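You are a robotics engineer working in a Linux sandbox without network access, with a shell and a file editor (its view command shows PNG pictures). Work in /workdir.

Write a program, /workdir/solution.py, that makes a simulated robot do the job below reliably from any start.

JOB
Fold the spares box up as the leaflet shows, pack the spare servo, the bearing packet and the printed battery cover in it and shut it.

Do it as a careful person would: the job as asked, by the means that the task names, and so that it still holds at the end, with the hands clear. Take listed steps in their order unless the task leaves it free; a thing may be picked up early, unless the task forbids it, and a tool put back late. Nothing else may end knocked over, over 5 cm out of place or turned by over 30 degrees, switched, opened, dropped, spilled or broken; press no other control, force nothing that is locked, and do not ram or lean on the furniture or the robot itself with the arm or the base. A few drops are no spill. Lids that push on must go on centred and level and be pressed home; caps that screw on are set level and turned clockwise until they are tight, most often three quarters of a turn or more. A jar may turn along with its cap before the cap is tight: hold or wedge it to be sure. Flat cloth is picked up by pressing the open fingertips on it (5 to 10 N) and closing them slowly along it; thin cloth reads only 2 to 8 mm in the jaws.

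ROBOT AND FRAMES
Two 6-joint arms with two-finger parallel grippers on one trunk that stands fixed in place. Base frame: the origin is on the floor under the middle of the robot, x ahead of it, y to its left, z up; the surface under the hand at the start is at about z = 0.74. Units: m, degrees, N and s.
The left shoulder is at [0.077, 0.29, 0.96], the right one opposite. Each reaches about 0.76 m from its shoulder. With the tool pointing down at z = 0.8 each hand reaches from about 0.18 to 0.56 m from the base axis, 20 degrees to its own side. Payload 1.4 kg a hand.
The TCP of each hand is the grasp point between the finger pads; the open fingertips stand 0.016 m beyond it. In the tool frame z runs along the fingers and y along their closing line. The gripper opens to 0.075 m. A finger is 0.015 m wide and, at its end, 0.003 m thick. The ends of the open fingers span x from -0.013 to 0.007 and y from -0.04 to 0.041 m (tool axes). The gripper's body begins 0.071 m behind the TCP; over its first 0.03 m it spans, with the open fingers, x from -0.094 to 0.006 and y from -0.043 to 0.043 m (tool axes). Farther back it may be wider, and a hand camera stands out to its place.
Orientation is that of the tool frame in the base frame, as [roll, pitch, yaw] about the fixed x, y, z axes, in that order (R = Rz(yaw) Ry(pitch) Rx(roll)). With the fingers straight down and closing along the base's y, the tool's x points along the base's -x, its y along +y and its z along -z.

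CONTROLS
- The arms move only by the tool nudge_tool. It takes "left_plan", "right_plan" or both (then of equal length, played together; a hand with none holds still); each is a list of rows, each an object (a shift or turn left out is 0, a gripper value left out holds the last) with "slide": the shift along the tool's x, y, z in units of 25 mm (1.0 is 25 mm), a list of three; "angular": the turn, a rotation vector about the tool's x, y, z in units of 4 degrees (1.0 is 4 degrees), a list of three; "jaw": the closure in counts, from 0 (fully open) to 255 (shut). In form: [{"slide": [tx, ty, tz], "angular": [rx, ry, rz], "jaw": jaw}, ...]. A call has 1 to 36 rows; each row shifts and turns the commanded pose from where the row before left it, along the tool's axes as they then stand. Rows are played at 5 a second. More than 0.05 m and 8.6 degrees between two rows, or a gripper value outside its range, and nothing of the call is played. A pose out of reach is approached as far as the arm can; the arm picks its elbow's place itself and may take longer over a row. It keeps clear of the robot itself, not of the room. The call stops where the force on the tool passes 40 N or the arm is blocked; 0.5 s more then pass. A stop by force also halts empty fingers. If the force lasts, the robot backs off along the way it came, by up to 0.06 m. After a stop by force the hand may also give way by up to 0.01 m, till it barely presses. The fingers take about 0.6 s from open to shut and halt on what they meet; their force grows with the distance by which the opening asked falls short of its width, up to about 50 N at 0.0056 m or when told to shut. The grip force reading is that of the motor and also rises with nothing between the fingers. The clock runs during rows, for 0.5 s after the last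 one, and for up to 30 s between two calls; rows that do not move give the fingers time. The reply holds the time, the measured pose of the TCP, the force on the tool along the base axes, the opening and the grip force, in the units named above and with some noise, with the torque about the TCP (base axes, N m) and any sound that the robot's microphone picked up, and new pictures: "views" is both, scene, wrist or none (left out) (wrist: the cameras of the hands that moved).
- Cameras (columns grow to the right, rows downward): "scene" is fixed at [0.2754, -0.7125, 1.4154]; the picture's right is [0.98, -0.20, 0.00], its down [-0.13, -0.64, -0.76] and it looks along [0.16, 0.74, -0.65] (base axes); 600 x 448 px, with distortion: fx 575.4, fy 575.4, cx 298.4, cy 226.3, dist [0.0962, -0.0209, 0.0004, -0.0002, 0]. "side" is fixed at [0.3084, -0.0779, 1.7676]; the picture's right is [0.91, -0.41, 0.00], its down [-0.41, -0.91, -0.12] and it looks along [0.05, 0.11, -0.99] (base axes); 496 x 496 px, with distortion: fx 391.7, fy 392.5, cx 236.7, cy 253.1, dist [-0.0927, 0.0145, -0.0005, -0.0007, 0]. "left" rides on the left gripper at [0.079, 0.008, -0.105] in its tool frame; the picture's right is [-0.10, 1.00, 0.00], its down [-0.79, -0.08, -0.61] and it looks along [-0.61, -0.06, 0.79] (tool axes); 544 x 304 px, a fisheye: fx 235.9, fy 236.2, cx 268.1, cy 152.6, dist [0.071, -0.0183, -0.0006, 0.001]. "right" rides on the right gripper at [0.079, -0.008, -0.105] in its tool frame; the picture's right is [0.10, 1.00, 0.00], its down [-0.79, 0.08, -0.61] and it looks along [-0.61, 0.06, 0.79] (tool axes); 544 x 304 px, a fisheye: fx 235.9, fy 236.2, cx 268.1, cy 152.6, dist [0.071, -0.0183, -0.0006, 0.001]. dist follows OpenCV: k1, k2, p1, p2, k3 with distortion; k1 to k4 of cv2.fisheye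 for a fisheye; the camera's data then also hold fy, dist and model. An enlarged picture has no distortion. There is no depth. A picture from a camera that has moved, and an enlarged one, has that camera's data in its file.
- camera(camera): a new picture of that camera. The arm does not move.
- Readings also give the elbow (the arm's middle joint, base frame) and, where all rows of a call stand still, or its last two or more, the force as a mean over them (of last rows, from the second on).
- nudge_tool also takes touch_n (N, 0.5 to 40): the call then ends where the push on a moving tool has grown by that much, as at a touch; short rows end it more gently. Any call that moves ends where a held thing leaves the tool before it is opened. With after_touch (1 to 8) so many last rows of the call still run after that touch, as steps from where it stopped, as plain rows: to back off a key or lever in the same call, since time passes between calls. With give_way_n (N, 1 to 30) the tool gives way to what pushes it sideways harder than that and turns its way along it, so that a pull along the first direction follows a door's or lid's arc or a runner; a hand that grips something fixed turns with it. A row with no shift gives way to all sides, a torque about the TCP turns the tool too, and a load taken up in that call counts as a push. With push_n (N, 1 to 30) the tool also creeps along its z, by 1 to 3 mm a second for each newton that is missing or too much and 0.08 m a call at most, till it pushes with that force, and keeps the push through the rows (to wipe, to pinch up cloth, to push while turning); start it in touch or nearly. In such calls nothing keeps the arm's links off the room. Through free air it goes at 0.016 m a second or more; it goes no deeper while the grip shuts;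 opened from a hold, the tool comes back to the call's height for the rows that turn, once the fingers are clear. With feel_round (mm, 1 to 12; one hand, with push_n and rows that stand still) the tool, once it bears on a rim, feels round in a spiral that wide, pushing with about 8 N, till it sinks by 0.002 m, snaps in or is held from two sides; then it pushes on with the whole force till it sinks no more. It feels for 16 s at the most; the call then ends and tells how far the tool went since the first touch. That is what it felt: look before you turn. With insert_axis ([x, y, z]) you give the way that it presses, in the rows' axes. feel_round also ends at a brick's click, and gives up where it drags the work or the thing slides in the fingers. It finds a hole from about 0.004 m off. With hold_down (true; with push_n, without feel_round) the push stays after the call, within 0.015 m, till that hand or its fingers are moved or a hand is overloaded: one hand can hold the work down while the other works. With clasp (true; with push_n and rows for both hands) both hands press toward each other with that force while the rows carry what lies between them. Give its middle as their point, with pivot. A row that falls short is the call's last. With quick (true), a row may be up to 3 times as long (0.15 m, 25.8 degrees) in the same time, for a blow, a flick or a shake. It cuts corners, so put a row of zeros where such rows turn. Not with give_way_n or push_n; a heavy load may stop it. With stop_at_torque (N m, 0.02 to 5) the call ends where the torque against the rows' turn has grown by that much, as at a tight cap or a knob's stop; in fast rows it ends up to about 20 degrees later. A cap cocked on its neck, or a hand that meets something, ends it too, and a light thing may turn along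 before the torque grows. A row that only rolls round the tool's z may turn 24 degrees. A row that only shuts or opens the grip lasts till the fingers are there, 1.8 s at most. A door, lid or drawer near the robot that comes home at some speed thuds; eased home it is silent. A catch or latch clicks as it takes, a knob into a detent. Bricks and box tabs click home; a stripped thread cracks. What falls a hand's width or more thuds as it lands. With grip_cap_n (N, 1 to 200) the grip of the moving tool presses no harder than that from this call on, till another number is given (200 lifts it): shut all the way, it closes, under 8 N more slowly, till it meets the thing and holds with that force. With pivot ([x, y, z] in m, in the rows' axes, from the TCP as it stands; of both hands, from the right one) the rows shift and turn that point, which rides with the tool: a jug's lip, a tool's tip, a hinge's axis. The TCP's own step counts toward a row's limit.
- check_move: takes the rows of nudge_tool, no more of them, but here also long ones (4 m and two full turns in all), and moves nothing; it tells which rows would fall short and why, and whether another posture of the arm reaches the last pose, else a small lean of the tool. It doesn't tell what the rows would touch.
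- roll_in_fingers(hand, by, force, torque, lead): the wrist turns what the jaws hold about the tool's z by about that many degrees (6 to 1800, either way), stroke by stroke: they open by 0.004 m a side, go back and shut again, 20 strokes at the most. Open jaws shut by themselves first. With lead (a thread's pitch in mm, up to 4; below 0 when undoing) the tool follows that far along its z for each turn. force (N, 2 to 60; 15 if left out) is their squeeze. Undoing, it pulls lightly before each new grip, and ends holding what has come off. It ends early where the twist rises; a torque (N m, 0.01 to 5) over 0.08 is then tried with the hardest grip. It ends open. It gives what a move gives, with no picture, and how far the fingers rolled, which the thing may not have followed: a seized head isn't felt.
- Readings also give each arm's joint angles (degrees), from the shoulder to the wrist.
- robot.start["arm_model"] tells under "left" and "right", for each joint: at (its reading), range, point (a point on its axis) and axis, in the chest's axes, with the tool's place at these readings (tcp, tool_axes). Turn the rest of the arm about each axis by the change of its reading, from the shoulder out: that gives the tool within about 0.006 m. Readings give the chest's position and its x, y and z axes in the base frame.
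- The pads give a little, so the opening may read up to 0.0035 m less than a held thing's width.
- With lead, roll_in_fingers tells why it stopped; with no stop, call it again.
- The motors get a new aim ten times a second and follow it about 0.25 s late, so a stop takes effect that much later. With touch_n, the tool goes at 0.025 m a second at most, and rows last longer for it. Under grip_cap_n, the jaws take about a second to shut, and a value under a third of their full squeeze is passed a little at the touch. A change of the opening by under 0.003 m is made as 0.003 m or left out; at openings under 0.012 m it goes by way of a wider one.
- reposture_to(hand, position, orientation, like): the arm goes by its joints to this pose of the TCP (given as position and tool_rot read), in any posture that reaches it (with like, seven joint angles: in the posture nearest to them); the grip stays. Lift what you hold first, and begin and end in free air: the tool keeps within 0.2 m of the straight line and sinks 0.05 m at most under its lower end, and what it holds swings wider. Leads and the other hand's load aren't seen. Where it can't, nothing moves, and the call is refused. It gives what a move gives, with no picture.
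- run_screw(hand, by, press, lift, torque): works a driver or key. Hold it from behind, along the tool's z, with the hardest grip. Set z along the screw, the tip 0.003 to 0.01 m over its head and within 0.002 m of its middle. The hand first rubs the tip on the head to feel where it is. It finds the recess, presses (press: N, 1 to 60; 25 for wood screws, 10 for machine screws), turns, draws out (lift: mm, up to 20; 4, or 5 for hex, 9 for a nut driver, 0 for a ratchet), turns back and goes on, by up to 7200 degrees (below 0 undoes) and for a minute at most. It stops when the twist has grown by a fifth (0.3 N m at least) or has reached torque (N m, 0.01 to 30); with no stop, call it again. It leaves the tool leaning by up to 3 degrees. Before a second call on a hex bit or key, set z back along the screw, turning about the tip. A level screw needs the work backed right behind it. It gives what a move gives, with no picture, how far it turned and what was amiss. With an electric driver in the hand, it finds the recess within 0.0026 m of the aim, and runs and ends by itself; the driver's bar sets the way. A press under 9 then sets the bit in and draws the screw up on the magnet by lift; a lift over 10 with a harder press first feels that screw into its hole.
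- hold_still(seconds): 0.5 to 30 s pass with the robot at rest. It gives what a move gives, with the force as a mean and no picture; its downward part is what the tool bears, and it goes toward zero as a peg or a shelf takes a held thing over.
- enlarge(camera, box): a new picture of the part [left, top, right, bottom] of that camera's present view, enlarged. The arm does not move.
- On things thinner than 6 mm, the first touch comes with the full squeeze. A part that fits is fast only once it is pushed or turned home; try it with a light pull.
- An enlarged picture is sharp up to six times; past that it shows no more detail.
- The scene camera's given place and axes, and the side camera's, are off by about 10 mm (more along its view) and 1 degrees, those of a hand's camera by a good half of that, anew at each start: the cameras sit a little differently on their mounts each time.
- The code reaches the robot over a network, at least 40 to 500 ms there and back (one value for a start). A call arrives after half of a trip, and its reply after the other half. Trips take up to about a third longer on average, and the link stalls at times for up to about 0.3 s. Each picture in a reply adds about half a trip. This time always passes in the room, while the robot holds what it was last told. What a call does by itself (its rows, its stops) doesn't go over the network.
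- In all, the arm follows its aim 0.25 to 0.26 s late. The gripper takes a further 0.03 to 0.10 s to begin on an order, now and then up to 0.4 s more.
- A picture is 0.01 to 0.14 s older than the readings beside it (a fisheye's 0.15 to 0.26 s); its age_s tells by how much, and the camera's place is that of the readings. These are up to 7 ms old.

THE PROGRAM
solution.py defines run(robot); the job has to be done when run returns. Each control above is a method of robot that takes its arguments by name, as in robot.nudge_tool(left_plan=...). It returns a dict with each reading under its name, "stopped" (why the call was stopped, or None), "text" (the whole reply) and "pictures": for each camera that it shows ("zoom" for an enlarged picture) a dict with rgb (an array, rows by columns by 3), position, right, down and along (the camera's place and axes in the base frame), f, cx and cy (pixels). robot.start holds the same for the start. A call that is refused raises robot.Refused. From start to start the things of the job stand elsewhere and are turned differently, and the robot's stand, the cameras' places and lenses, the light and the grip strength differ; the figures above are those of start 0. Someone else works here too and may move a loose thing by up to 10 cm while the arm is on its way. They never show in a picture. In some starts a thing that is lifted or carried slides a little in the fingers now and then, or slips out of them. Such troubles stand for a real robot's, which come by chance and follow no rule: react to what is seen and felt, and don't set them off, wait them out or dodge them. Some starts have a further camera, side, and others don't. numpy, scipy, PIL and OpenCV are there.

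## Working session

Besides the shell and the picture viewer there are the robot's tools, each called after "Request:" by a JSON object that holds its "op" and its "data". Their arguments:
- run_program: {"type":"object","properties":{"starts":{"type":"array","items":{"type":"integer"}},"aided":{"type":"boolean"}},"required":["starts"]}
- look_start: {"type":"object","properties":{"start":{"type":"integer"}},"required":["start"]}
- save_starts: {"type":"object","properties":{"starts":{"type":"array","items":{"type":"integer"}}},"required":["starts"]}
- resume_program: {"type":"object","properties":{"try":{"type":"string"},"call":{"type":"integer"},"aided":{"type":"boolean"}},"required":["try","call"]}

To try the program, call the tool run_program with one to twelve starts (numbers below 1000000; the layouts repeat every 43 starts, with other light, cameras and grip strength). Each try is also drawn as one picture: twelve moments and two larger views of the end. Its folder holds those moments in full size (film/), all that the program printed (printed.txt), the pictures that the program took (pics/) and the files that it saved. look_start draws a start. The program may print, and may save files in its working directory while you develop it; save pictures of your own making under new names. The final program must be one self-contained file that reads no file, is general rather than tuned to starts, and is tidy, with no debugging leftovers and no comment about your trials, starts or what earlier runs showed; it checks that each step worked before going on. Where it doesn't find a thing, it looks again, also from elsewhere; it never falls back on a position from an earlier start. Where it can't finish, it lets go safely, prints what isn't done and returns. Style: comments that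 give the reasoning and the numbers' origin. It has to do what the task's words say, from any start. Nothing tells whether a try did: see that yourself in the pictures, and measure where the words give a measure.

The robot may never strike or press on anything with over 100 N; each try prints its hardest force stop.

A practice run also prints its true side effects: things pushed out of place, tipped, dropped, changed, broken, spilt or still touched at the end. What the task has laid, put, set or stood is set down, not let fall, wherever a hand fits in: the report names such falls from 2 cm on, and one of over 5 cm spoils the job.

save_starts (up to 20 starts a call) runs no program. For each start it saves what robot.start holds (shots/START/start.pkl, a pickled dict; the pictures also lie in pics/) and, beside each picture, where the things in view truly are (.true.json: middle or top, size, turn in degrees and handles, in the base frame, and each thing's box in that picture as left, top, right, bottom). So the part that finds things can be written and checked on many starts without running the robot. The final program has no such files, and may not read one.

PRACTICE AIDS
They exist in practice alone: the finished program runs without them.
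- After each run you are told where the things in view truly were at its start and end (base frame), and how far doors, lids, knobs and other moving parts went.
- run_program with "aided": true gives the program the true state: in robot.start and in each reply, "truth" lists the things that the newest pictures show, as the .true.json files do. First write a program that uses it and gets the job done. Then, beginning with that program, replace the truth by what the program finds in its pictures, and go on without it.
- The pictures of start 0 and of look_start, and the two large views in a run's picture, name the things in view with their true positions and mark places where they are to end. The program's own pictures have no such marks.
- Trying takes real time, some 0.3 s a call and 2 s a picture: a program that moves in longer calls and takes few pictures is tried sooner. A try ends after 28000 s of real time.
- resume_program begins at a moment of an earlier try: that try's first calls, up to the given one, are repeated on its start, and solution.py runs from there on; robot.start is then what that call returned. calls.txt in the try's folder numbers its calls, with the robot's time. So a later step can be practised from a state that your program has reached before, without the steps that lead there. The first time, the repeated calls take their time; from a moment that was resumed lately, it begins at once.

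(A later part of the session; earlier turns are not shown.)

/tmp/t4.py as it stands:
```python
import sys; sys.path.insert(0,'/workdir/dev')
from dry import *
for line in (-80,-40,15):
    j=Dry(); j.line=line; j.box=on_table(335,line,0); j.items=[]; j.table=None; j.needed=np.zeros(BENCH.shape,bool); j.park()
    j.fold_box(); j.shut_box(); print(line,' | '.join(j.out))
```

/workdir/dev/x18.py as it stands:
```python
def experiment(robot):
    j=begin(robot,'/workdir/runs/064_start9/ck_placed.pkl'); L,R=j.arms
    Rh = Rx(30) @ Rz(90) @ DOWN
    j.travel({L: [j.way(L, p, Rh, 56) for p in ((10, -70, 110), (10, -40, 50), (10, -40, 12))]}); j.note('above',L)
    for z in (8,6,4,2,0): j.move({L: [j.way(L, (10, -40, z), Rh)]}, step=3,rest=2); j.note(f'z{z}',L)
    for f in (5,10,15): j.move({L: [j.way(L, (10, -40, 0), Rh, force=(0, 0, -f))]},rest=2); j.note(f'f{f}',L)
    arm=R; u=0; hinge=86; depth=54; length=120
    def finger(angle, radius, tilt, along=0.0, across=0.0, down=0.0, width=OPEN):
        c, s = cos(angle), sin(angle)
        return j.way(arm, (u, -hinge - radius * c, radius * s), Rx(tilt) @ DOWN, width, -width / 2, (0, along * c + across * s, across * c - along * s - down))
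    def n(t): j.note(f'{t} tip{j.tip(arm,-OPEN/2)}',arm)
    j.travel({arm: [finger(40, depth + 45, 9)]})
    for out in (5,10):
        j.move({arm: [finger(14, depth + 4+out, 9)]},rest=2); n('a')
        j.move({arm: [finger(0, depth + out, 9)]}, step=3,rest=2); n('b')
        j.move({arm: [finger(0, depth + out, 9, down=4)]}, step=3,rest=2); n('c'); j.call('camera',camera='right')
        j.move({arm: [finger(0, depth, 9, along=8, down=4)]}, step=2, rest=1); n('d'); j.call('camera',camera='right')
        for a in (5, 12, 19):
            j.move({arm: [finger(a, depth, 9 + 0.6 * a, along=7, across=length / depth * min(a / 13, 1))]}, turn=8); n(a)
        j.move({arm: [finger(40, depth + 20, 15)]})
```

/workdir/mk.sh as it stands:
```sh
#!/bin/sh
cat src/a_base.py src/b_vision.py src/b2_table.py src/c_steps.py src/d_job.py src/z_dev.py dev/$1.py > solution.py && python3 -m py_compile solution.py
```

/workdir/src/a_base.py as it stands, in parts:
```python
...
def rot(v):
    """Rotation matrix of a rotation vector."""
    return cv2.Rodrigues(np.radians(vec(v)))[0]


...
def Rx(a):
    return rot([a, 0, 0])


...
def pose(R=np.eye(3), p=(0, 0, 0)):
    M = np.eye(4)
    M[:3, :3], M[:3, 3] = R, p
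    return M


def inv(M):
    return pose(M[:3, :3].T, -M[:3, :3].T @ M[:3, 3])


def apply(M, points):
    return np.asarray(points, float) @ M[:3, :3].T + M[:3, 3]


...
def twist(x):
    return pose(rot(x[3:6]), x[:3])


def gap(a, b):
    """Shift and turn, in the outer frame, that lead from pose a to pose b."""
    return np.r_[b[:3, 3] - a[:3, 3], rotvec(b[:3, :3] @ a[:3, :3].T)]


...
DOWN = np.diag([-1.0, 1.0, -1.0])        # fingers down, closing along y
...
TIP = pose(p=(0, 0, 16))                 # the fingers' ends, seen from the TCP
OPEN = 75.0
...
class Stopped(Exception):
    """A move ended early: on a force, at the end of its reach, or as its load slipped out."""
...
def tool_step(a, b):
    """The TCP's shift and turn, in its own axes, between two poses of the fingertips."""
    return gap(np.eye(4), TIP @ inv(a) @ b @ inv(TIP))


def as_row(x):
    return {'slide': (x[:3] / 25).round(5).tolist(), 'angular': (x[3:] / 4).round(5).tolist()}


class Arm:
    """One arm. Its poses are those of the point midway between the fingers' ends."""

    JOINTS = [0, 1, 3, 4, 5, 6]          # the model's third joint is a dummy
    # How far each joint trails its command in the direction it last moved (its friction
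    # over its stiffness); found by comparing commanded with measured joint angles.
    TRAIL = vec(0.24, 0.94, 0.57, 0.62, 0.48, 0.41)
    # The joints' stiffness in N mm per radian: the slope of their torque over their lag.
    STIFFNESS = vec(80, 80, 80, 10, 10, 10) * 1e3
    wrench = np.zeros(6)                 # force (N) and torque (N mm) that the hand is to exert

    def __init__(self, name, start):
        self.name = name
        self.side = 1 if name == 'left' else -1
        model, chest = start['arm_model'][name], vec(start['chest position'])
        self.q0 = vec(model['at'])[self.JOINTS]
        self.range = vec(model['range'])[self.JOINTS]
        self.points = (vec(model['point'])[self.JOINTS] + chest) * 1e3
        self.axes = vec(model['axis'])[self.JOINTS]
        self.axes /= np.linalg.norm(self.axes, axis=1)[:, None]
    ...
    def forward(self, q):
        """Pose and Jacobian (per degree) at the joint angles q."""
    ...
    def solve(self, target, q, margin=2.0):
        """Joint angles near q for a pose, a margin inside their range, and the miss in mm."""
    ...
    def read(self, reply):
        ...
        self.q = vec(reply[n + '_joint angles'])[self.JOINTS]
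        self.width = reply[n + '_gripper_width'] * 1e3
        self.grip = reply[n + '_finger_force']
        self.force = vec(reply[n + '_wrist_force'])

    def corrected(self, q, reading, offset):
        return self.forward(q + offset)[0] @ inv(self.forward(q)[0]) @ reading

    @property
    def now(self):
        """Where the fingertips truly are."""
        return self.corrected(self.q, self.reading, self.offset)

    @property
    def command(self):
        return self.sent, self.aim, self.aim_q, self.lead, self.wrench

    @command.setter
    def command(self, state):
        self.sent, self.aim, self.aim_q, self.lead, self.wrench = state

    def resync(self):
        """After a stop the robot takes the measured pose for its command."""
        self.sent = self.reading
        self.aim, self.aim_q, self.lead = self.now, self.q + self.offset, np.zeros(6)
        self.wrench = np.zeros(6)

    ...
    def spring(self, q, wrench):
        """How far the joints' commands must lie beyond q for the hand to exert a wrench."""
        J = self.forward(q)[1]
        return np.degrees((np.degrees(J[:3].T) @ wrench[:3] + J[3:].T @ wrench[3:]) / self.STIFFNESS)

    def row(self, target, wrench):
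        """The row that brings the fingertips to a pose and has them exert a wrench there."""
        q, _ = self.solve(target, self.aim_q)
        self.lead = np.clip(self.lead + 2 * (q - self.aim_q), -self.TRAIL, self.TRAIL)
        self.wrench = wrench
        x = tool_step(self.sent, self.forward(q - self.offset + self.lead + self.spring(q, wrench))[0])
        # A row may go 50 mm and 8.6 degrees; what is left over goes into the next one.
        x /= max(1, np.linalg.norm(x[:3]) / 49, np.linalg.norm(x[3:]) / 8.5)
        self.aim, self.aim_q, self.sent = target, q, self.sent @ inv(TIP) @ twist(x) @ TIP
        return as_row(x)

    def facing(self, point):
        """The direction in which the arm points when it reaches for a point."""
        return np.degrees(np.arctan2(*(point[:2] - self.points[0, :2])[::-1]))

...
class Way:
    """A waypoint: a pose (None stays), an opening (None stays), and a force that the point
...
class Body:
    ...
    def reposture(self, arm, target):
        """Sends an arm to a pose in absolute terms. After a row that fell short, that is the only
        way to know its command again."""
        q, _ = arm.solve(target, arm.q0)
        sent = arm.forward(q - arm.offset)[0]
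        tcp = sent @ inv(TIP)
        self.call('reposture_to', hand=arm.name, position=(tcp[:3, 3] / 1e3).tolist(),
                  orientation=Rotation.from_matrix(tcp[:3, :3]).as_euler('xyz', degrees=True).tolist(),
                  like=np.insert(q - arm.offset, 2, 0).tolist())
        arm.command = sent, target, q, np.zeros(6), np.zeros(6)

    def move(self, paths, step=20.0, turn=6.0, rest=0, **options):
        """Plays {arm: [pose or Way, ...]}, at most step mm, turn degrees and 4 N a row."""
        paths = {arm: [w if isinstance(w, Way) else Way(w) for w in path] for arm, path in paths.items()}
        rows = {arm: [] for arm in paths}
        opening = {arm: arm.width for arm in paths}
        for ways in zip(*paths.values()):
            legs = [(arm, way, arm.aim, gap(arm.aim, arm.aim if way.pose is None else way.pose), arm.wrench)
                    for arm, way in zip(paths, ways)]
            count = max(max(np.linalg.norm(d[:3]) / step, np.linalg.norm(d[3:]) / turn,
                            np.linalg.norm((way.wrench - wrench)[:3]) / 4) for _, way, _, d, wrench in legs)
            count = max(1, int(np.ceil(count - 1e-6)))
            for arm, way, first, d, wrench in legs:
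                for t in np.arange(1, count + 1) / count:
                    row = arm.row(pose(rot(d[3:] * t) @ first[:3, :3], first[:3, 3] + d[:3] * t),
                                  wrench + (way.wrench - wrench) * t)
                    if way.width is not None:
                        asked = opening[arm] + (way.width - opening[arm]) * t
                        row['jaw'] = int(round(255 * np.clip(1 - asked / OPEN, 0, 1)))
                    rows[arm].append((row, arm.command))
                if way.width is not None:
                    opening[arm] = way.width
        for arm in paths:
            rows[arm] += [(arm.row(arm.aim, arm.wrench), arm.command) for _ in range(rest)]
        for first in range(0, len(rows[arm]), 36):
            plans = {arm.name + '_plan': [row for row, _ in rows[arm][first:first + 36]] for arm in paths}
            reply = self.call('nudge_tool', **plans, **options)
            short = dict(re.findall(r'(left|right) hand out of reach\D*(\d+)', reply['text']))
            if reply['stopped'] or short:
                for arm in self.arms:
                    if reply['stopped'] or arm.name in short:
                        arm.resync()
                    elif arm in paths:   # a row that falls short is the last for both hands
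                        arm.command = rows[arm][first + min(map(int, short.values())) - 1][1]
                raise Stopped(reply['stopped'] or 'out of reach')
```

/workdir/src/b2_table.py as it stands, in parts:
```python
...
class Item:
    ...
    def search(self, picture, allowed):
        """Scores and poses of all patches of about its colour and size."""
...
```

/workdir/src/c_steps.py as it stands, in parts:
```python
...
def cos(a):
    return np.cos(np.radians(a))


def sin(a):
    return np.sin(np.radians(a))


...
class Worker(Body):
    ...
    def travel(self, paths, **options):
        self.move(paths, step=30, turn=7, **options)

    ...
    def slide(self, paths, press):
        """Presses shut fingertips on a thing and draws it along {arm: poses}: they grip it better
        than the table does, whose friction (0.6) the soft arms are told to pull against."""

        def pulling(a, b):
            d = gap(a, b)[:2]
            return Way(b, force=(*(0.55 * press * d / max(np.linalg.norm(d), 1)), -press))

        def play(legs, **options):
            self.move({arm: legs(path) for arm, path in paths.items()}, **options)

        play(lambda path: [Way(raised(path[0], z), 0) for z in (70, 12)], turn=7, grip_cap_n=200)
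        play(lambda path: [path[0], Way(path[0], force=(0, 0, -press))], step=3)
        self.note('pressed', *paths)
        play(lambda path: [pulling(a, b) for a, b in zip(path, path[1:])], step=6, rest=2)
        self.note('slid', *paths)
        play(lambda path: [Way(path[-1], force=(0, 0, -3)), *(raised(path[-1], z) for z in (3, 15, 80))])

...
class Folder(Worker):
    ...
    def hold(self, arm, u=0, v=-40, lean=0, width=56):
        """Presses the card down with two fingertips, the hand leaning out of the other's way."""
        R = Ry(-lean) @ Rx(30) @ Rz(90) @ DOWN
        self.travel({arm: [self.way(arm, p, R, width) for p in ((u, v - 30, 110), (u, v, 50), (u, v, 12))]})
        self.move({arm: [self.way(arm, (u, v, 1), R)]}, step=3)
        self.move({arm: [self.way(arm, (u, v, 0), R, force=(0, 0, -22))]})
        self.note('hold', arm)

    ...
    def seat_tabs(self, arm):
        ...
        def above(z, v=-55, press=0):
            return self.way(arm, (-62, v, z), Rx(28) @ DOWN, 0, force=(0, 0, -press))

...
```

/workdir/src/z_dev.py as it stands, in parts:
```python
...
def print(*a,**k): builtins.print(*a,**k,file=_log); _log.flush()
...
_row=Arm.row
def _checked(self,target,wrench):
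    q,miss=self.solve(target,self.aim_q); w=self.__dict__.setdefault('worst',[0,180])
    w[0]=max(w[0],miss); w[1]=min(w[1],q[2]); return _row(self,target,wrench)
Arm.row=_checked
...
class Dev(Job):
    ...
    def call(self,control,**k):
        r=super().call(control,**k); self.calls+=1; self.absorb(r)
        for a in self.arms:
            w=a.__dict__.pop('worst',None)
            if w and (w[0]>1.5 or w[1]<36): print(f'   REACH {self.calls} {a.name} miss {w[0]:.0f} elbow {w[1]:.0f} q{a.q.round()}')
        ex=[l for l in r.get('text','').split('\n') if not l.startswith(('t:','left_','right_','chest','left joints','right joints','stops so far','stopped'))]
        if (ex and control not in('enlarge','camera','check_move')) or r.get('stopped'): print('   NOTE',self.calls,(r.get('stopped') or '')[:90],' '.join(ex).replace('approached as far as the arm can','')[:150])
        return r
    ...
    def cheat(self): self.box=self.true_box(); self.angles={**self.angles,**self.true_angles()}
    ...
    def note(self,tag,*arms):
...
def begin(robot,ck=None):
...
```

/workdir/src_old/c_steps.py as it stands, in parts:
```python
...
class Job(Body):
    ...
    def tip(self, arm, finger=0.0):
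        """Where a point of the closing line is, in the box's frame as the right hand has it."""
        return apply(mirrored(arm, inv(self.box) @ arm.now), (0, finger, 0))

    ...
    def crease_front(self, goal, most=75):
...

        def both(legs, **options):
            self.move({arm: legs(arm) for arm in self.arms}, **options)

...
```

Request:
{"op": "run_program", "data": {"starts": [9,7,5,1], "aided": true}}

```text
start 9: the program ran to its end; ended at 411 s after 185 calls; force stops 0; side effects: none; picture: runs/069_start9/film.png
truly, at the start (base frame, m): spares box middle [0.466, 0.041, 0.741], turned -115.0 degrees; spare servo middle [0.406, 0.229, 0.751], turned -3.0 degrees; spares box inside top [0.467, 0.041, 0.742], turned -115.0 degrees; bearing packet middle [0.695, 0.123, 0.749], turned -173.0 degrees; printed battery cover middle [0.487, -0.18, 0.749], turned 62.0 degrees; spares box right front ear middle [0.338, -0.023, 0.741], turned to -0.0 degrees (shut 90.0, open 0.0); spares box right side middle [0.418, -0.061, 0.741], turned to -0.0 degrees (shut 90.0, open 0.0); spares box left front ear middle [0.433, 0.181, 0.741], turned to -0.0 degrees (shut 90.0, open 0.0); spares box inner wall middle [0.332, 0.104, 0.741], turned to -0.0 degrees (shut 90.0, open 0.0); spares box front wall middle [0.385, 0.079, 0.741], turned to -0.0 degrees (shut 90.0, open 0.0); spares box wall top middle [0.359, 0.091, 0.741], turned to -0.0 degrees (shut 90.0, open 0.0); spares box right back ear middle [0.499, -0.098, 0.741], turned to 0.0 degrees (shut 90.0, open 0.0); orange plug middle [0.395, -0.262, 0.746], turned -90.0 degrees; spares box left side middle [0.514, 0.144, 0.741], turned to -0.0 degrees (shut 90.0, open 0.0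); spares box back wall middle [0.547, 0.004, 0.741], turned to -0.0 degrees (shut 90.0, open 0.0); red plug middle [0.485, -0.262, 0.746], turned -90.0 degrees
truly, at the end (base frame, m): spares box middle [0.329, 0.004, 0.741], turned -93.0 degrees; spare servo middle [0.406, 0.239, 0.75], turned -3.0 degrees; spares box inside top [0.33, 0.004, 0.742], turned -93.0 degrees; bearing packet middle [0.695, 0.123, 0.749], turned -173.0 degrees; printed battery cover middle [0.447, -0.185, 0.749], turned 178.0 degrees; orange plug middle [0.395, -0.262, 0.746], turned -90.0 degrees; yellow plug middle [0.35, -0.382, 0.746], turned -90.0 degrees; spares box left front ear middle [0.245, 0.121, 0.741], turned to 0.1 degrees (shut 90.0, open 0.0); spares box left side middle [0.334, 0.117, 0.741], turned to 0.4 degrees (shut 90.0, open 0.0); spares box right side middle [0.323, -0.109, 0.741], turned to 0.0 degrees (shut 90.0, open 0.0); spares box right front ear middle [0.234, -0.104, 0.741], turned to 0.1 degrees (shut 90.0, open 0.0); blue plug middle [0.44, -0.382, 0.746], turned -90.0 degrees; red plug middle [0.485, -0.262, 0.746], turned -90.0 degrees; spares box right back ear middle [0.412, -0.112, 0.741], turned to 0.1 degrees (shut 90.0, open 0.0); spares box left back ear middle [0.422, 0.113, 0.741], turned to 0.2 degrees (shut 90.0, open 0.0); white tray middle [0.515, 0.405, 0.758], turned -90.0 degrees
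truly, parts that move: spares box right front ear turns from 90 (shut) to 0 (open) degrees: -0 at the start, -0 to 0.1 on the way, 0.1 at the end; spares box right side turns from 90 (shut) to 0 (open) degrees: -0 at the start, -0 to -0 on the way, 0 at the end; spares box left front ear turns from 90 (shut) to 0 (open) degrees: -0 at the start, -0 to 0.1 on the way, 0.1 at the end; spares box inner wall turns from 90 (shut) to 0 (open) degrees: -0 at the start, -0 to -0 on the way, -0 at the end; spares box front wall turns from 90 (shut) to 0 (open) degrees: -0 at the start, -0.1 to -0 on the way, -0.1 at the end; spares box wall top turns from 90 (shut) to 0 (open) degrees: -0 at the start, -0 to -0 on the way, -0 at the end; spares box right back ear turns from 90 (shut) to 0 (open) degrees: 0 at the start, 0 to 0.2 on the way, 0.1 at the end; spares box left side turns from 90 (shut) to 0 (open) degrees: -0 at the start, -0 to 0.4 on the way, 0.4 at the end

start 7: the program ran to its end; ended at 1108 s after 460 calls; force stops 0; side effects: none; picture: runs/069_start7/film.png
truly, at the start (base frame, m): spares box middle [0.383, 0.081, 0.741], turned -87.0 degrees; spare servo middle [0.199, 0.134, 0.751], turned 96.0 degrees; spares box inside top [0.384, 0.081, 0.742], turned -87.0 degrees; bearing packet middle [0.326, 0.212, 0.751], turned 7.0 degrees; printed battery cover middle [0.272, -0.228, 0.749], turned -99.0 degrees; spares box right front ear middle [0.299, -0.035, 0.741], turned to -0.0 degrees (shut 90.0, open 0.0); spares box right side middle [0.388, -0.032, 0.741], turned to -0.0 degrees (shut 90.0, open 0.0); spares box left front ear middle [0.289, 0.19, 0.741], turned to 0.0 degrees (shut 90.0, open 0.0); spares box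 wall top middle [0.264, 0.076, 0.741], turned to -0.0 degrees (shut 90.0, open 0.0); spares box front wall middle [0.294, 0.077, 0.741], turned to 0.0 degrees (shut 90.0, open 0.0); spares box inner wall middle [0.235, 0.075, 0.741], turned to -0.0 degrees (shut 90.0, open 0.0); spares box left side middle [0.378, 0.194, 0.741], turned to -0.0 degrees (shut 90.0, open 0.0); white tray middle [0.365, 0.355, 0.758], turned -90.0 degrees; spares box left back ear middle [0.466, 0.198, 0.741], turned to 0.0 degrees (shut 90.0, open 0.0); spares box right back ear middle [0.476, -0.027, 0.741], turned to -0.0 degrees (shut 90.0, open 0.0); spares box back wall middle [0.472, 0.085, 0.741], turned to -0.0 degrees (shut 90.0, open 0.0)
truly, at the end (base frame, m): spares box middle [0.387, 0.005, 0.741], turned -92.0 degrees; spare servo middle [0.393, 0.05, 0.752], turned 174.0 degrees; spares box inside top [0.388, 0.005, 0.742], turned -92.0 degrees; bearing packet middle [0.384, 0.008, 0.751], turned -3.0 degrees; printed battery cover middle [0.388, -0.044, 0.751], turned -93.0 degrees; red plug middle [0.335, -0.312, 0.746], turned -90.0 degrees; orange plug middle [0.245, -0.312, 0.746], turned -90.0 degrees; white tray middle [0.365, 0.355, 0.758], turned -90.0 degrees; blue plug middle [0.29, -0.432, 0.746], turned -90.0 degrees; yellow plug middle [0.2, -0.432, 0.746], turned -90.0 degrees; spares box right side middle [0.384, -0.081, 0.768], turned to 90.7 degrees (shut 90.0, open 0.0); spares box left side middle [0.389, 0.091, 0.768], turned to 91.0 degrees (shut 90.0, open 0.0); spares box right lid wing middle [0.387, -0.076, 0.773], turned to 93.3 degrees (shut 90.0, open 0.0); spares box left lid wing middle [0.392, 0.086, 0.773], turned to 94.8 degrees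 (shut 90.0, open 0.0); spares box left front ear middle [0.329, 0.063, 0.767], turned to 89.6 degrees (shut 90.0, open 0.0); spares box right front ear middle [0.325, -0.049, 0.767], turned to 89.6 degrees (shut 90.0, open 0.0)
truly, parts that move: spares box right front ear turns from 90 (shut) to 0 (open) degrees: -0 at the start, -71.2 to 163.1 on the way, 89.6 at the end; spares box right side turns from 90 (shut) to 0 (open) degrees: -0 at the start, -0 to 162.8 on the way, 90.7 at the end; spares box left front ear turns from 90 (shut) to 0 (open) degrees: 0 at the start, -72.7 to 162.6 on the way, 89.6 at the end; spares box wall top turns from 90 (shut) to 0 (open) degrees: -0 at the start, -0.3 to 89.4 on the way, 87 at the end; spares box front wall turns from 90 (shut) to 0 (open) degrees: 0 at the start, -0.1 to 90.5 on the way, 89.5 at the end; spares box inner wall turns from 90 (shut) to 0 (open) degrees: -0 at the start, -0.1 to 107.7 on the way, 92.2 at the end; spares box left side turns from 90 (shut) to 0 (open) degrees: -0 at the start, -0 to 163.2 on the way, 91 at the end; spares box left back ear turns from 90 (shut) to 0 (open) degrees: 0 at the start, -76.5 to 172.1 on the way, 89.6 at the end

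start 5: the program ran to its end; ended at 804 s after 289 calls; force stops 0; side effects: none; picture: runs/069_start5/film.png
truly, at the start (base frame, m): spares box middle [0.477, -0.084, 0.741], turned -96.0 degrees; spare servo middle [0.356, 0.074, 0.75], turned -107.0 degrees; spares box inside top [0.478, -0.085, 0.742], turned -96.0 degrees; bearing packet middle [0.542, 0.099, 0.749], turned -104.0 degrees; printed battery cover middle [0.466, -0.293, 0.749], turned -123.0 degrees; spares box left front ear middle [0.401, 0.037, 0.741], turned to -0.0 degrees (shut 90.0, open 0.0); spares box inner wall middle [0.33, -0.068, 0.741], turned to -0.0 degrees (shut 90.0, open 0.0); spares box wall top middle [0.359, -0.071, 0.741], turned to -0.0 degrees (shut 90.0, open 0.0); spares box left side middle [0.49, 0.028, 0.741], turned to -0.0 degrees (shut 90.0, open 0.0); spares box right front ear middle [0.376, -0.187, 0.741], turned to -0.0 degrees (shut 90.0, open 0.0); spares box front wall middle [0.388, -0.075, 0.741], turned to -0.0 degrees (shut 90.0, open 0.0); spares box right side middle [0.465, -0.197, 0.741], turned to -0.0 degrees (shut 90.0, open 0.0); white tray middle [0.515, 0.255, 0.758], turned -90.0 degrees; spares box left back ear middle [0.577, 0.018, 0.741], turned to 0.0 degrees (shut 90.0, open 0.0); spares box right back ear middle [0.553, -0.206, 0.741], turned to 0.0 degrees (shut 90.0, open 0.0); spares box back wall middle [0.566, -0.094, 0.741], turned to -0.0 degrees (shut 90.0, open 0.0)
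truly, at the end (base frame, m): spares box middle [0.38, -0.079, 0.741], turned -92.0 degrees; spare servo middle [0.346, 0.109, 0.75], turned -95.0 degrees; spares box inside top [0.381, -0.079, 0.742], turned -92.0 degrees; bearing packet middle [0.542, 0.099, 0.749], turned -104.0 degrees; printed battery cover middle [0.446, -0.288, 0.749], turned -2.0 degrees; spares box right side middle [0.378, -0.166, 0.768], turned to 86.6 degrees (shut 90.0, open 0.0); spares box right front ear middle [0.318, -0.135, 0.769], turned to 87.6 degrees (shut 90.0, open 0.0); spares box inner wall middle [0.271, -0.076, 0.784], turned to 40.3 degrees (shut 90.0, open 0.0); orange plug middle [0.395, -0.412, 0.746], turned -90.0 degrees; spares box right back ear middle [0.438, -0.139, 0.769], turned to 90.6 degrees (shut 90.0, open 0.0); spares box wall top middle [0.264, -0.075, 0.756], turned to 51.6 degrees (shut 90.0, open 0.0); spares box front wall middle [0.292, -0.076, 0.747], turned to 13.7 degrees (shut 90.0, open 0.0); white tray middle [0.515, 0.255, 0.758], turned -90.0 degrees; black strap reel middle [0.45, 0.45, 0.755], turned -90.0 degrees; red plug middle [0.485, -0.412, 0.746], turned -90.0 degrees; spares box left front ear middle [0.318, -0.018, 0.769], turned to 82.4 degrees (shut 90.0, open 0.0)
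truly, parts that move: spares box left front ear turns from 90 (shut) to 0 (open) degrees: -0 at the start, -71.6 to 163.5 on the way, 82.4 at the end; spares box inner wall turns from 90 (shut) to 0 (open) degrees: -0 at the start, -0 to 77.7 on the way, 40.3 at the end; spares box wall top turns from 90 (shut) to 0 (open) degrees: -0 at the start, -0 to 95.8 on the way, 51.6 at the end; spares box left side turns from 90 (shut) to 0 (open) degrees: -0 at the start, -0 to 163 on the way, 87 at the end; spares box right front ear turns from 90 (shut) to 0 (open) degrees: -0 at the start, -71.4 to 163.5 on the way, 87.6 at the end; spares box front wall turns from 90 (shut) to 0 (open) degrees: -0 at the start, -0.4 to 90.5 on the way, 13.7 at the end; spares box right side turns from 90 (shut) to 0 (open) degrees: -0 at the start, -0 to 162.5 on the way, 86.6 at the end; spares box left back ear turns from 90 (shut) to 0 (open) degrees: 0 at the start, -73 to 172.1 on the way, 91 at the end

start 1: the program ran to its end; ended at 986 s after 419 calls; force stops 0; side effects: none; picture: runs/069_start1/film.png
truly, at the start (base frame, m): spares box middle [0.391, 0.093, 0.741], turned -90.0 degrees; spare servo middle [0.327, 0.283, 0.75], turned -10.0 degrees; spares box inside top [0.392, 0.093, 0.742], turned -90.0 degrees; bearing packet middle [0.438, 0.278, 0.749], turned 166.0 degrees; printed battery cover middle [0.293, -0.112, 0.749], turned -59.0 degrees; spares box right front ear middle [0.303, -0.02, 0.741], turned to -0.0 degrees (shut 90.0, open 0.0); spares box right side middle [0.392, -0.02, 0.741], turned to -0.0 degrees (shut 90.0, open 0.0); spares box wall top middle [0.273, 0.092, 0.741], turned to -0.0 degrees (shut 90.0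, open 0.0); spares box inner wall middle [0.244, 0.092, 0.741], turned to -0.0 degrees (shut 90.0, open 0.0); spares box front wall middle [0.302, 0.092, 0.741], turned to -0.0 degrees (shut 90.0, open 0.0); orange plug middle [0.295, -0.212, 0.746], turned -90.0 degrees; red plug middle [0.385, -0.212, 0.746], turned -90.0 degrees; spares box left front ear middle [0.301, 0.205, 0.741], turned to -0.0 degrees (shut 90.0, open 0.0); spares box right back ear middle [0.481, -0.019, 0.741], turned to 0.0 degrees (shut 90.0, open 0.0); spares box left side middle [0.39, 0.206, 0.741], turned to -0.0 degrees (shut 90.0, open 0.0); spares box back wall middle [0.48, 0.094, 0.741], turned to -0.0 degrees (shut 90.0, open 0.0)
truly, at the end (base frame, m): spares box middle [0.399, -0.005, 0.741], turned -90.0 degrees; spare servo middle [0.402, 0.043, 0.752], turned -3.0 degrees; bearing packet middle [0.4, -0.005, 0.751], turned -1.0 degrees; printed battery cover middle [0.401, -0.053, 0.751], turned -91.0 degrees; blue plug middle [0.34, -0.332, 0.746], turned -90.0 degrees; orange plug middle [0.295, -0.212, 0.746], turned -90.0 degrees; yellow plug middle [0.25, -0.332, 0.746], turned -90.0 degrees; red plug middle [0.385, -0.212, 0.746], turned -90.0 degrees; spares box left side middle [0.399, 0.081, 0.768], turned to 90.8 degrees (shut 90.0, open 0.0); spares box left lid wing middle [0.402, 0.077, 0.772], turned to 91.3 degrees (shut 90.0, open 0.0); spares box right side middle [0.398, -0.091, 0.768], turned to 90.8 degrees (shut 90.0, open 0.0); spares box right lid wing middle [0.401, -0.088, 0.772], turned to 89.5 degrees (shut 90.0, open 0.0); spares box left front ear middle [0.339, 0.052, 0.767], turned to 89.6 degrees (shut 90.0, open 0.0); spares box right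 front ear middle [0.338, -0.061, 0.767], turned to 89.6 degrees (shut 90.0, open 0.0); white tray middle [0.415, 0.455, 0.758], turned -90.0 degrees; spares box wall top middle [0.339, -0.005, 0.795], turned to 88.6 degrees (shut 90.0, open 0.0)
truly, parts that move: spares box right front ear turns from 90 (shut) to 0 (open) degrees: -0 at the start, -72.3 to 162.4 on the way, 89.6 at the end; spares box right side turns from 90 (shut) to 0 (open) degrees: -0 at the start, -0 to 163.4 on the way, 90.8 at the end; spares box wall top turns from 90 (shut) to 0 (open) degrees: -0 at the start, -0 to 100.4 on the way, 88.6 at the end; spares box inner wall turns from 90 (shut) to 0 (open) degrees: -0 at the start, -0 to 107.7 on the way, 90.6 at the end; spares box front wall turns from 90 (shut) to 0 (open) degrees: -0 at the start, -0.2 to 90.5 on the way, 89.5 at the end; spares box left front ear turns from 90 (shut) to 0 (open) degrees: -0 at the start, -72.2 to 162.3 on the way, 89.6 at the end; spares box right back ear turns from 90 (shut) to 0 (open) degrees: 0 at the start, -76.1 to 172.1 on the way, 89.5 at the end; spares box left side turns from 90 (shut) to 0 (open) degrees: -0 at the start, -0 to 163 on the way, 90.8 at the end
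```

```bash
cd /workdir; ./lp
```

```text
# runs/069_start1 9 strokes, 23 looks, cal:20 placed:45 sides:90 ears:203 tipped:212 front:239 flap:270 wings:320 open:337 packed:389 shut:416 
235 LOOK db[2 1 0]
 NOTE 237 heard: click, click
419 LOOK
DONE
real 1233
# runs/069_start5 5 strokes, 16 looks, cal:20 placed:64 sides:109 ears:203 tipped:212 
223 roll 150 fr89 in52 top96 db[0 3 0] |R[-50 -49 24] w28 F[1 -2 2]
 NOTE 224 stopped in row 3 (right hand): the held thing left the tool; the commanded pose is now the 
 BACK OFF ['<lambda>', 'roll_front'] stopped in row 3 (right hand):
 REACH 227 left miss 7 elbow 35 q[39 61 38 84 86 34]
289 LOOK fr14 Lfe82 db[-1 2 -1]
FAILED the front and inner did not stay folded
real 1007
# runs/069_start7 8 strokes, 22 looks, cal:20 placed:124 sides:169 ears:263 tipped:272 front:295 flap:326 wings:361 open:378 packed:430 shut:457 
287 light |R[-60 -49 17] w6 F[1 1 11]
 NOTE 289 heard: click, click
460 LOOK
DONE
real 1337
# runs/069_start9 18 strokes, 6 looks, cal:20 placed:65 
185 LOOK
FAILED the right side did not stay folded
real 469
```

```bash
cd /workdir
f(){ sed -e "s/  */ /g" -e "s/\.\([] ]\)/\1/g" -e "s/-0\([] ]\)/0\1/g" -e 's/\[ /[/g' runs/$1/log.txt; }; f 069_start9 | sed -n '/== placed/,$p' | head -6; f 069_start5 | sed -n '/== tipped/,/BACK/p'; f 069_start1 | sed -n '/== sides/,/== flap/p' | grep -E "LOOK|wall|roll|shut|light|seated"; f 069_start1 | sed -n '/== packed/,$p'
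```

```text
== placed 65 t=171.8
68 hold |L[3 45 -2] lag[7 -6 2] w56 F[-3 2 27]
73 stroke |R[5 -72 61] lag[-7 -26 -13] w72 F[1 1 -2]
78 stroke |R[4 -71 61] lag[-7 -27 -14] w72 F[3 2 -1]
83 stroke |R[4 -72 61] lag[-7 -26 -14] w72 F[3 1 -1]
88 stroke |R[5 -72 61] lag[-8 -26 -14] w72 F[0 1 -1]
== tipped 212 t=609.3
216 wall bk0 Ls92 db[0 3 0] |L[0 82 22] w1 F[-7 5 11]
217 before db[0 3 0] |R[-183 -52 50] lag[5 4 2] w0 F[0 0 1]
218 raised fr84 in6 Lfe90 top6 db[0 3 0] |R[-72 -51 101] w14 F[-2 0 0]
219 roll 30 fr90 in14 top18 db[0 3 0] |R[-55 -51 96] w37 F[-4 0 0]
220 roll 60 Rfe93 top47 db[0 3 0] |R[-46 -51 79] w56 F[-2 -1 2]
221 roll 90 fr86 Rfe89 top82 db[0 3 0] |R[-50 -52 55] w62 F[-1 0 1]
222 roll 120 in43 Rs90 db[0 3 0] |R[-50 -52 37] w51 F[-1 -1 3]
223 roll 150 fr89 in52 top96 db[0 3 0] |R[-50 -49 24] w28 F[1 -2 2]
 NOTE 224 stopped in row 3 (right hand): the held thing left the tool; the commanded pose is now the 
 BACK OFF ['<lambda>', 'roll_front'] stopped in row 3 (right hand):
94 wall Rbe-19 Rfe-15 Rs78 db[-1 -3 0] |R[-14 -90 19] lag[-1 16 4] w1 F[1 0 20]
108 LOOK Lbe90 Ls83 Rbe-28 Rfe-26 Rs83 db[-1 -2 0]
112 wall Ls89 db[3 -1 0] |L[-4 86 21] w1 F[-2 2 0]
116 LOOK Ls85 Rbe-32 db[-1 -4 0]
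120 wall bk1 Lfe-28 Ls74 |L[-15 94 19] lag[0 -5 4] w1 F[6 -1 13]
134 LOOK Lfe-26 Ls83 Rbe90 Rs81
138 wall bk0 Lw1 Ls89 db[2 -1 0] |L[-4 86 22] w1 F[-2 2 1]
142 LOOK Ls85
163 LOOK
182 LOOK
203 LOOK db[-2 -2 1]
207 wall Ls87 Rs87 |L[-3 87 22] w1 F[-4 3 0] |R[-1 -85 24] w1 F[-4 -2 1]
212 LOOK
216 wall bk0 fr34 Ls91 |L[-2 85 18] lag[2 -1 6] w1 F[-2 3 11]
219 roll 30 fr90 in14 top23 |R[-54 -46 92] lag[-6 1 4] w37 F[-4 -2 1]
220 roll 60 Rfe94 top51 |R[-45 -45 77] lag[-6 0 4] w56 F[-2 -1 2]
221 roll 90 fr88 Rfe90 top86 |R[-48 -46 52] lag[-1 2 7] w62 F[-3 -2 2]
222 roll 120 in28 Rs90 top98 |R[-49 -46 32] lag[1 1 7] w51 F[-2 -2 1]
223 roll 150 in47 |R[-51 -43 22] w28 F[0 1 2]
225 shut in108 top73 db[2 0 0] |R[-61 -42 20] w6 F[1 0 3]
227 light db[2 1 0] |R[-62 -45 19] w6 F[-1 -2 11]
229 seated in105 top75 db[2 1 0] |L[-71 58 52] lag[7 -3 4] w0 F[0 -1 21]
235 LOOK db[2 1 0]
237 seated in90 top89 |L[-66 59 52] lag[5 -3 4] w0 F[-1 1 22]
243 wall |L[-2 86 23] w1 F[-3 1 0]
247 LOOK
251 wall db[1 -2 0] |L[-3 86 23] w1 F[-2 2 0]
270 LOOK db[2 -1 0]
== packed 389 t=900.7
391 held |L[-66 -58 44] w0 F[0 2 0]
394 chain bk74 lid5 db[-1 5 3] |R[103 -69 140] lag[-4 1 4] w0 F[3 0 -1] |L[-67 -61 44] w0 F[0 1 1]
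395 over bk90 lid57 db[-1 5 3] |R[-4 -64 103] lag[0 1 9] w0 F[5 0 0] |L[-67 -61 44] w0 F[0 1 0]
397 down lid61 db[-1 5 3] |R[-8 -64 98] lag[-1 1 9] w0 F[2 -1 1]
399 touch r28 off7 end[-85 98] P[-70 110] Q[-43 134] fl46 db[-1 5 3]
402 backed r27 off7 end[-85 90] P[-70 104] Q[-43 128] lid65 fl49 db[-1 5 3]
403 31 75 r25 off5 end[-79 69] P[-66 87] Q[-39 111] bk87 lid71 fl62 db[-1 6 2]
404 31 92 r23 off3 end[-67 58] P[-58 80] Q[-31 103] fl80 db[-1 7 2]
405 30 103 r23 off2 end[-58 56] P[-52 79] Q[-25 103] fl93 db[0 6 2]
406 27 106 r24 off3 end[-51 53] P[-50 75] Q[-26 98] fl102 db[1 6 2]
407 23 101 r18 off3 end[-49 41] P[-51 70] Q[-30 89] lid77 db[1 6 2]
409 on lid r9 off4 end[-55 32] P[-55 70] Q[-35 89] lid82 fl95 db[6 6 0]
410 released r-37 off56 end[-56 31] P[-101 121] Q[-81 139] db[6 6 0]
411 pressed r-69 off51 end[-55 3] P[-102 121] Q[-81 139] lid94 fl85 db[6 6 0]
416 LOOK db[6 6 0]
== shut 416 t=970.2
419 LOOK
DONE
real 1233
```

```bash
cd /workdir; python3 - <<'E'
s=open('src/a_base.py').read()
old=s[s.index("    def move(self, paths, step"):]
s=s.replace(old,'''    def move(self, paths, step=20.0, turn=6.0, rest=0, **options):
        """Plays {arm: [pose or Way, ...]}, at most step mm, turn degrees and 4 N a row."""
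        paths = {arm: [w if isinstance(w, Way) else Way(w) for w in path] for arm, path in paths.items()}
        rows = {arm: [(arm.aim, arm.wrench, None)] for arm in paths}
        opening = {arm: arm.width for arm in paths}
        for ways in zip(*paths.values()):
            legs = []
            for arm, way in zip(paths, ways):
                first, wrench, _ = rows[arm][-1]
                legs.append((arm, way, first, gap(first, first if way.pose is None else way.pose), wrench))
            count = max(max(np.linalg.norm(d[:3]) / step, np.linalg.norm(d[3:]) / turn,
                            np.linalg.norm((way.wrench - wrench)[:3]) / 4) for _, way, _, d, wrench in legs)
            count = max(1, int(np.ceil(count - 1e-6)))
            for arm, way, first, d, wrench in legs:
                rows[arm] += [(pose(rot(d[3:] * t) @ first[:3, :3], first[:3, 3] + d[:3] * t),
                               wrench + (way.wrench - wrench) * t,
                               None if way.width is None else opening[arm] + (way.width - opening[arm]) * t)
                              for t in np.arange(1, count + 1) / count]
                if way.width is not None:
                    opening[arm] = way.width
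        self.play({arm: rows[arm][1:] + rows[arm][-1:] * rest for arm in paths}, options)

    def play(self, rows, options):
        """Sends {arm: [(pose, wrench, opening), ...]} to the robot, 36 rows a call."""
        while any(rows.values()):
            idle = {arm: (arm.aim, arm.wrench, None) for arm in self.arms if arm not in rows}
            plans = {arm.name + '_plan': [arm.row(*row) for row in rows[arm][:36]] for arm in rows}
            reply = self.call('nudge_tool', **plans, **options)
            played, reason = 36, reply['stopped']
            if reason or 'out of reach' in reply['text']:
                for arm in self.arms:
                    arm.resync()
                # Card that open jaws were only guiding also counts as a held thing that left them.
                slip = re.search(r'row (\\d+) \\((left|right) hand\\): the held thing left', reason or '')
                if not slip or not getattr(self, slip[2]).asked:
                    raise Stopped(reason or 'out of reach')
                played = min(int(slip[1]), len(next(iter(rows.values()))) - 1)
                rows = {**{arm: [row] * len(next(iter(rows.values()))) for arm, row in idle.items()}, **rows}
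            rows = {arm: rows[arm][played:] for arm in rows}
''')
old=s[s.index("    def row(self, target, wrench):"):s.index("    def facing(")]
s=s.replace(old,'''    def row(self, target, wrench, opening):
        """The row that brings the fingertips to a pose and has them exert a wrench there."""
        q, _ = self.solve(target, self.aim_q)
        self.lead = np.clip(self.lead + 2 * (q - self.aim_q), -self.TRAIL, self.TRAIL)
        x = tool_step(self.sent, self.forward(q - self.offset + self.lead + self.spring(q, wrench))[0])
        # A row may go 50 mm and 8.6 degrees; what is left over goes into the next one.
        x /= max(1, np.linalg.norm(x[:3]) / 49, np.linalg.norm(x[3:]) / 8.5)
        self.aim, self.aim_q, self.wrench = target, q, wrench
        self.sent = self.sent @ inv(TIP) @ twist(x) @ TIP
        if opening is None:
            return as_row(x)
        self.asked = opening
        return {**as_row(x), 'jaw': int(round(255 * np.clip(1 - opening / OPEN, 0, 1)))}

''')
old=s[s.index("    @property\n    def command(self):"):s.index("    def resync(self):")]
s=s.replace(old,'')
s=s.replace("        arm.command = sent, target, q, np.zeros(6), np.zeros(6)\n","        arm.resync()\n        arm.sent, arm.aim, arm.aim_q = sent, target, q\n")
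s=s.replace("    wrench = np.zeros(6)                 # force (N) and torque (N mm) that the hand is to exert\n","    wrench = np.zeros(6)                 # force (N) and torque (N mm) that the hand is to exert\n    asked = OPEN                         # the opening that the jaws were last told to take\n")
open('src/a_base.py','w').write(s)
for f in ('src/z_dev.py','dev/dry.py'):
    s=open(f).read().replace("def _checked(self,target,wrench):","def _checked(self,target,wrench,o):").replace("_row(self,target,wrench)","_row(self,target,wrench,o)"); open(f,'w').write(s)
s=open('src/c_steps.py').read()
s=s.replace("return self.way(arm, (-62, v, z), Rx(28)","return self.way(arm, (-55, v, z), Rx(28)")
s=s.replace('''        def play(legs, **options):''','''        def both(legs, **options):''').replace("        play(lambda path","        both(lambda path")
open('src/c_steps.py','w').write(s)
s=open('dev/x18.py').read()
s=s.replace("064_start9","069_start9")
a=s.index("    Rh ="); b=s.index("    arm=R;")
s=s[:a]+"    j.hold(L,10)\n"+s[b:]
s=s.replace("j.note(f'{t} tip{j.tip(arm,-OPEN/2)}',arm)","j.note(f'{t} tip{apply(inv(j.box)@arm.now,(0,-arm.width/2,0))}',arm)")
open('dev/x18.py','w').write(s)
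E
python3 /tmp/t4.py; ./mk.sh x18
```

```text
-80 [sides] | [ears] | [tipped] | [front] | [flap] | stroke:l miss0 el38 lim18 | [wings] | tipped:r miss0 el61 lim3 | view:r miss0 el61 lim3 | [open] | [shut]
-40 [sides] | [ears] | [tipped] | [front] | [flap] | [wings] | tipped:r miss3 el56 lim2 | view:r miss3 el56 lim2 | [open] | [shut]
15 [sides] | [ears] | [tipped] | [front] | [flap] | [wings] | tipped:r miss3 el56 lim2 | view:r miss3 el56 lim2 | [open] | [shut]
```

Request:
{"op": "resume_program", "data": {"try": "069_start9", "call": 65, "aided": true}}

```text
start 9: the program ran to its end; ended at 210 s after 28 calls; force stops 0; side effects: spares box is still touched; picture: runs/070_start9/film.png
truly, at the start (base frame, m): spares box middle [0.466, 0.041, 0.741], turned -115.0 degrees; spare servo middle [0.406, 0.229, 0.751], turned -3.0 degrees; spares box inside top [0.467, 0.041, 0.742], turned -115.0 degrees; bearing packet middle [0.695, 0.123, 0.749], turned -173.0 degrees; printed battery cover middle [0.487, -0.18, 0.749], turned 62.0 degrees; spares box right front ear middle [0.338, -0.023, 0.741], turned to -0.0 degrees (shut 90.0, open 0.0); spares box right side middle [0.418, -0.061, 0.741], turned to -0.0 degrees (shut 90.0, open 0.0); spares box left front ear middle [0.433, 0.181, 0.741], turned to -0.0 degrees (shut 90.0, open 0.0); spares box inner wall middle [0.332, 0.104, 0.741], turned to -0.0 degrees (shut 90.0, open 0.0); spares box front wall middle [0.385, 0.079, 0.741], turned to -0.0 degrees (shut 90.0, open 0.0); spares box wall top middle [0.359, 0.091, 0.741], turned to -0.0 degrees (shut 90.0, open 0.0); spares box right back ear middle [0.499, -0.098, 0.741], turned to 0.0 degrees (shut 90.0, open 0.0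); orange plug middle [0.395, -0.262, 0.746], turned -90.0 degrees; spares box left side middle [0.514, 0.144, 0.741], turned to -0.0 degrees (shut 90.0, open 0.0); spares box back wall middle [0.547, 0.004, 0.741], turned to -0.0 degrees (shut 90.0, open 0.0); red plug middle [0.485, -0.262, 0.746], turned -90.0 degrees
truly, at the end (base frame, m): spares box middle [0.326, 0.006, 0.741], turned -93.0 degrees; spare servo middle [0.406, 0.239, 0.75], turned -3.0 degrees; spares box inside top [0.327, 0.006, 0.742], turned -93.0 degrees; bearing packet middle [0.695, 0.123, 0.749], turned -173.0 degrees; printed battery cover middle [0.447, -0.185, 0.749], turned 178.0 degrees; spares box left side middle [0.331, 0.119, 0.741], turned to 0.2 degrees (shut 90.0, open 0.0); spares box right side middle [0.321, -0.107, 0.741], turned to 0.0 degrees (shut 90.0, open 0.0); spares box back wall middle [0.415, 0.002, 0.741], turned to 0.1 degrees (shut 90.0, open 0.0); spares box left back ear middle [0.419, 0.114, 0.741], turned to 0.2 degrees (shut 90.0, open 0.0); spares box front wall middle [0.237, 0.01, 0.741], turned to -0.1 degrees (shut 90.0, open 0.0); spares box right front ear middle [0.232, -0.103, 0.741], turned to 0.1 degrees (shut 90.0, open 0.0); spares box right back ear middle [0.409, -0.111, 0.741], turned to 0.2 degrees (shut 90.0, open 0.0); spares box left front ear middle [0.242, 0.122, 0.741], turned to 0.1 degrees (shut 90.0, open 0.0); spares box wall top middle [0.207, 0.011, 0.741], turned to 0.0 degrees (shut 90.0, open 0.0); spares box inner wall middle [0.178, 0.013, 0.741], turned to 0.0 degrees (shut 90.0, open 0.0); spares box lid middle [0.5, -0.002, 0.741], turned to -0.1 degrees (shut 90.0, open 0.0)
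truly, parts that move: spares box right front ear turns from 90 (shut) to 0 (open) degrees: -0 at the start, -0 to 0.1 on the way, 0.1 at the end; spares box right side turns from 90 (shut) to 0 (open) degrees: -0 at the start, -0 to 5.8 on the way, 0 at the end; spares box left front ear turns from 90 (shut) to 0 (open) degrees: -0 at the start, -0 to 0.1 on the way, 0.1 at the end; spares box inner wall turns from 90 (shut) to 0 (open) degrees: -0 at the start, -0 to -0 on the way, 0 at the end; spares box front wall turns from 90 (shut) to 0 (open) degrees: -0 at the start, -0.1 to -0 on the way, -0.1 at the end; spares box wall top turns from 90 (shut) to 0 (open) degrees: -0 at the start, -0 to -0 on the way, 0 at the end; spares box right back ear turns from 90 (shut) to 0 (open) degrees: 0 at the start, 0 to 0.2 on the way, 0.2 at the end; spares box left side turns from 90 (shut) to 0 (open) degrees: -0 at the start, -0 to 0.2 on the way, 0.2 at the end
```

```bash
cd /workdir; ./lg; ls runs/070*/pics | grep png
```

```text
# runs/070_start9
69 resumed
72 hold |L[ 2 45 -3] lag[ 8 -6 3] w56 F[-2 1 26]
74 a tip[ -1.6 -145.6 13.9] |R[ -3 -110 20] w72 F[ 1 -1 0]
75 b tip[ -1.8 -143.7 -1 ] |R[ -3 -108 5] w72 F[ 0 -1 4]
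76 c tip[ -1.6 -143.9 -1.3] |R[ -3 -108 4] w72 F[ 2 0 7]
78 d tip[ -2.1 -136.4 -0.6] |R[ -3 -100 6] w73 F[ -3 -10 4]
80 5 tip[ -1.5 -136.5 4.9] Rs5 |R[ -2 -101 13] w73 F[ 1 -4 -2]
81 12 tip[ 9 -108.9 18.2] Rs0 |R[ 7 -76 32] lag[-10 -27 -11] w72 F[ 1 0 -2]
82 19 tip[ 12.5 -96 31.1] |R[ 10 -64 49] lag[-13 -37 -18] w72 F[ 2 1 -1]
84 a tip[ -0.9 -149.9 16.3] |R[ -2 -114 22] w72 F[-2 -1 1]
85 b tip[ 0.2 -148 -0.2] |R[ -1 -112 6] w72 F[1 1 1]
86 c tip[ 0.2 -148.3 -1.2] |R[ -1 -113 5] w72 F[-1 -1 6]
88 d tip[ 0.5 -136.6 -0.6] |R[ 0 -101 6] w73 F[-3 -9 3]
90 5 tip[ 1 -136.5 5.4] Rs6 |R[ 0 -101 13] w73 F[ 0 -6 -2]
91 12 tip[ 10.8 -104.5 24.2] Rs0 |R[ 9 -72 39] lag[-11 -31 -17] w72 F[ 4 1 -1]
92 19 tip[ 10.8 -98.4 31.8] |R[ 8 -67 49] lag[-11 -35 -19] w72 F[ 3 1 -1]
real 54
089_left.png
090_right.png
091_side.png
092_scene.png
101_right.png
103_right.png
112_right.png
115_right.png
```

```bash
cd /workdir; cat > dev/x18.py <<'E'
def experiment(robot):
    j=begin(robot,'/workdir/runs/069_start9/ck_placed.pkl'); L,R=j.arms
    j.hold(L,10)
    arm=R; u=0; hinge=86; depth=54; length=120
    def finger(angle, radius, tilt, along=0.0, across=0.0, down=0.0, width=OPEN):
        c, s = cos(angle), sin(angle)
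        return j.way(arm, (u, -hinge - radius * c, radius * s), Rx(tilt) @ DOWN, width, -width / 2, (0, along * c + across * s, across * c - along * s - down))
    def ang(): return j.truth['spares box right side']['now']
    j.travel({arm: [finger(40, depth + 45, 9,width=50)]},rest=2); j.move({arm:[Way(width=OPEN)]},rest=3)
    for tilt,along,down in ((9,8,4),(9,4,4),(9,12,4),(9,8,12),(3,8,4),(3,4,4),(3,12,4),(3,8,12),(3,4,12),(3,2.5,8),(14,8,4),(9,8,4)):
        j.cheat()
        j.move({arm: [finger(14, depth + 9, tilt)]})
        j.move({arm: [finger(0, depth + 5, tilt), finger(0, depth + 5, tilt, down=down)]}, step=3)
        j.move({arm: [finger(0, depth, tilt, along=along, down=down)]}, step=2, rest=1)
        out=[]
        j.move({arm: [finger(0, depth, tilt, along=along)]}); out.append(ang())
        for a in (3,5,6,7,7,7,7):
            j.move({arm: [finger(a, depth, tilt, along=along, across=0.7)]}); p=apply(inv(j.box)@arm.now,(0,-arm.width/2,0))
            out.append((round(ang(),1),round(p[2]-54*sin(ang()),1)))
            if p[1]>-131: out.append('SLIP'); break
            if ang()>7.3: break
        j.move({arm: [finger(10, depth + 12, tilt)]})
        print(tilt,along,down,' '.join(str(o).replace('np.float64','').replace('(','').replace(')','').replace(', ','/') for o in out),'rest',ang())
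E
./mk.sh x18
```

```text
(no output)
```

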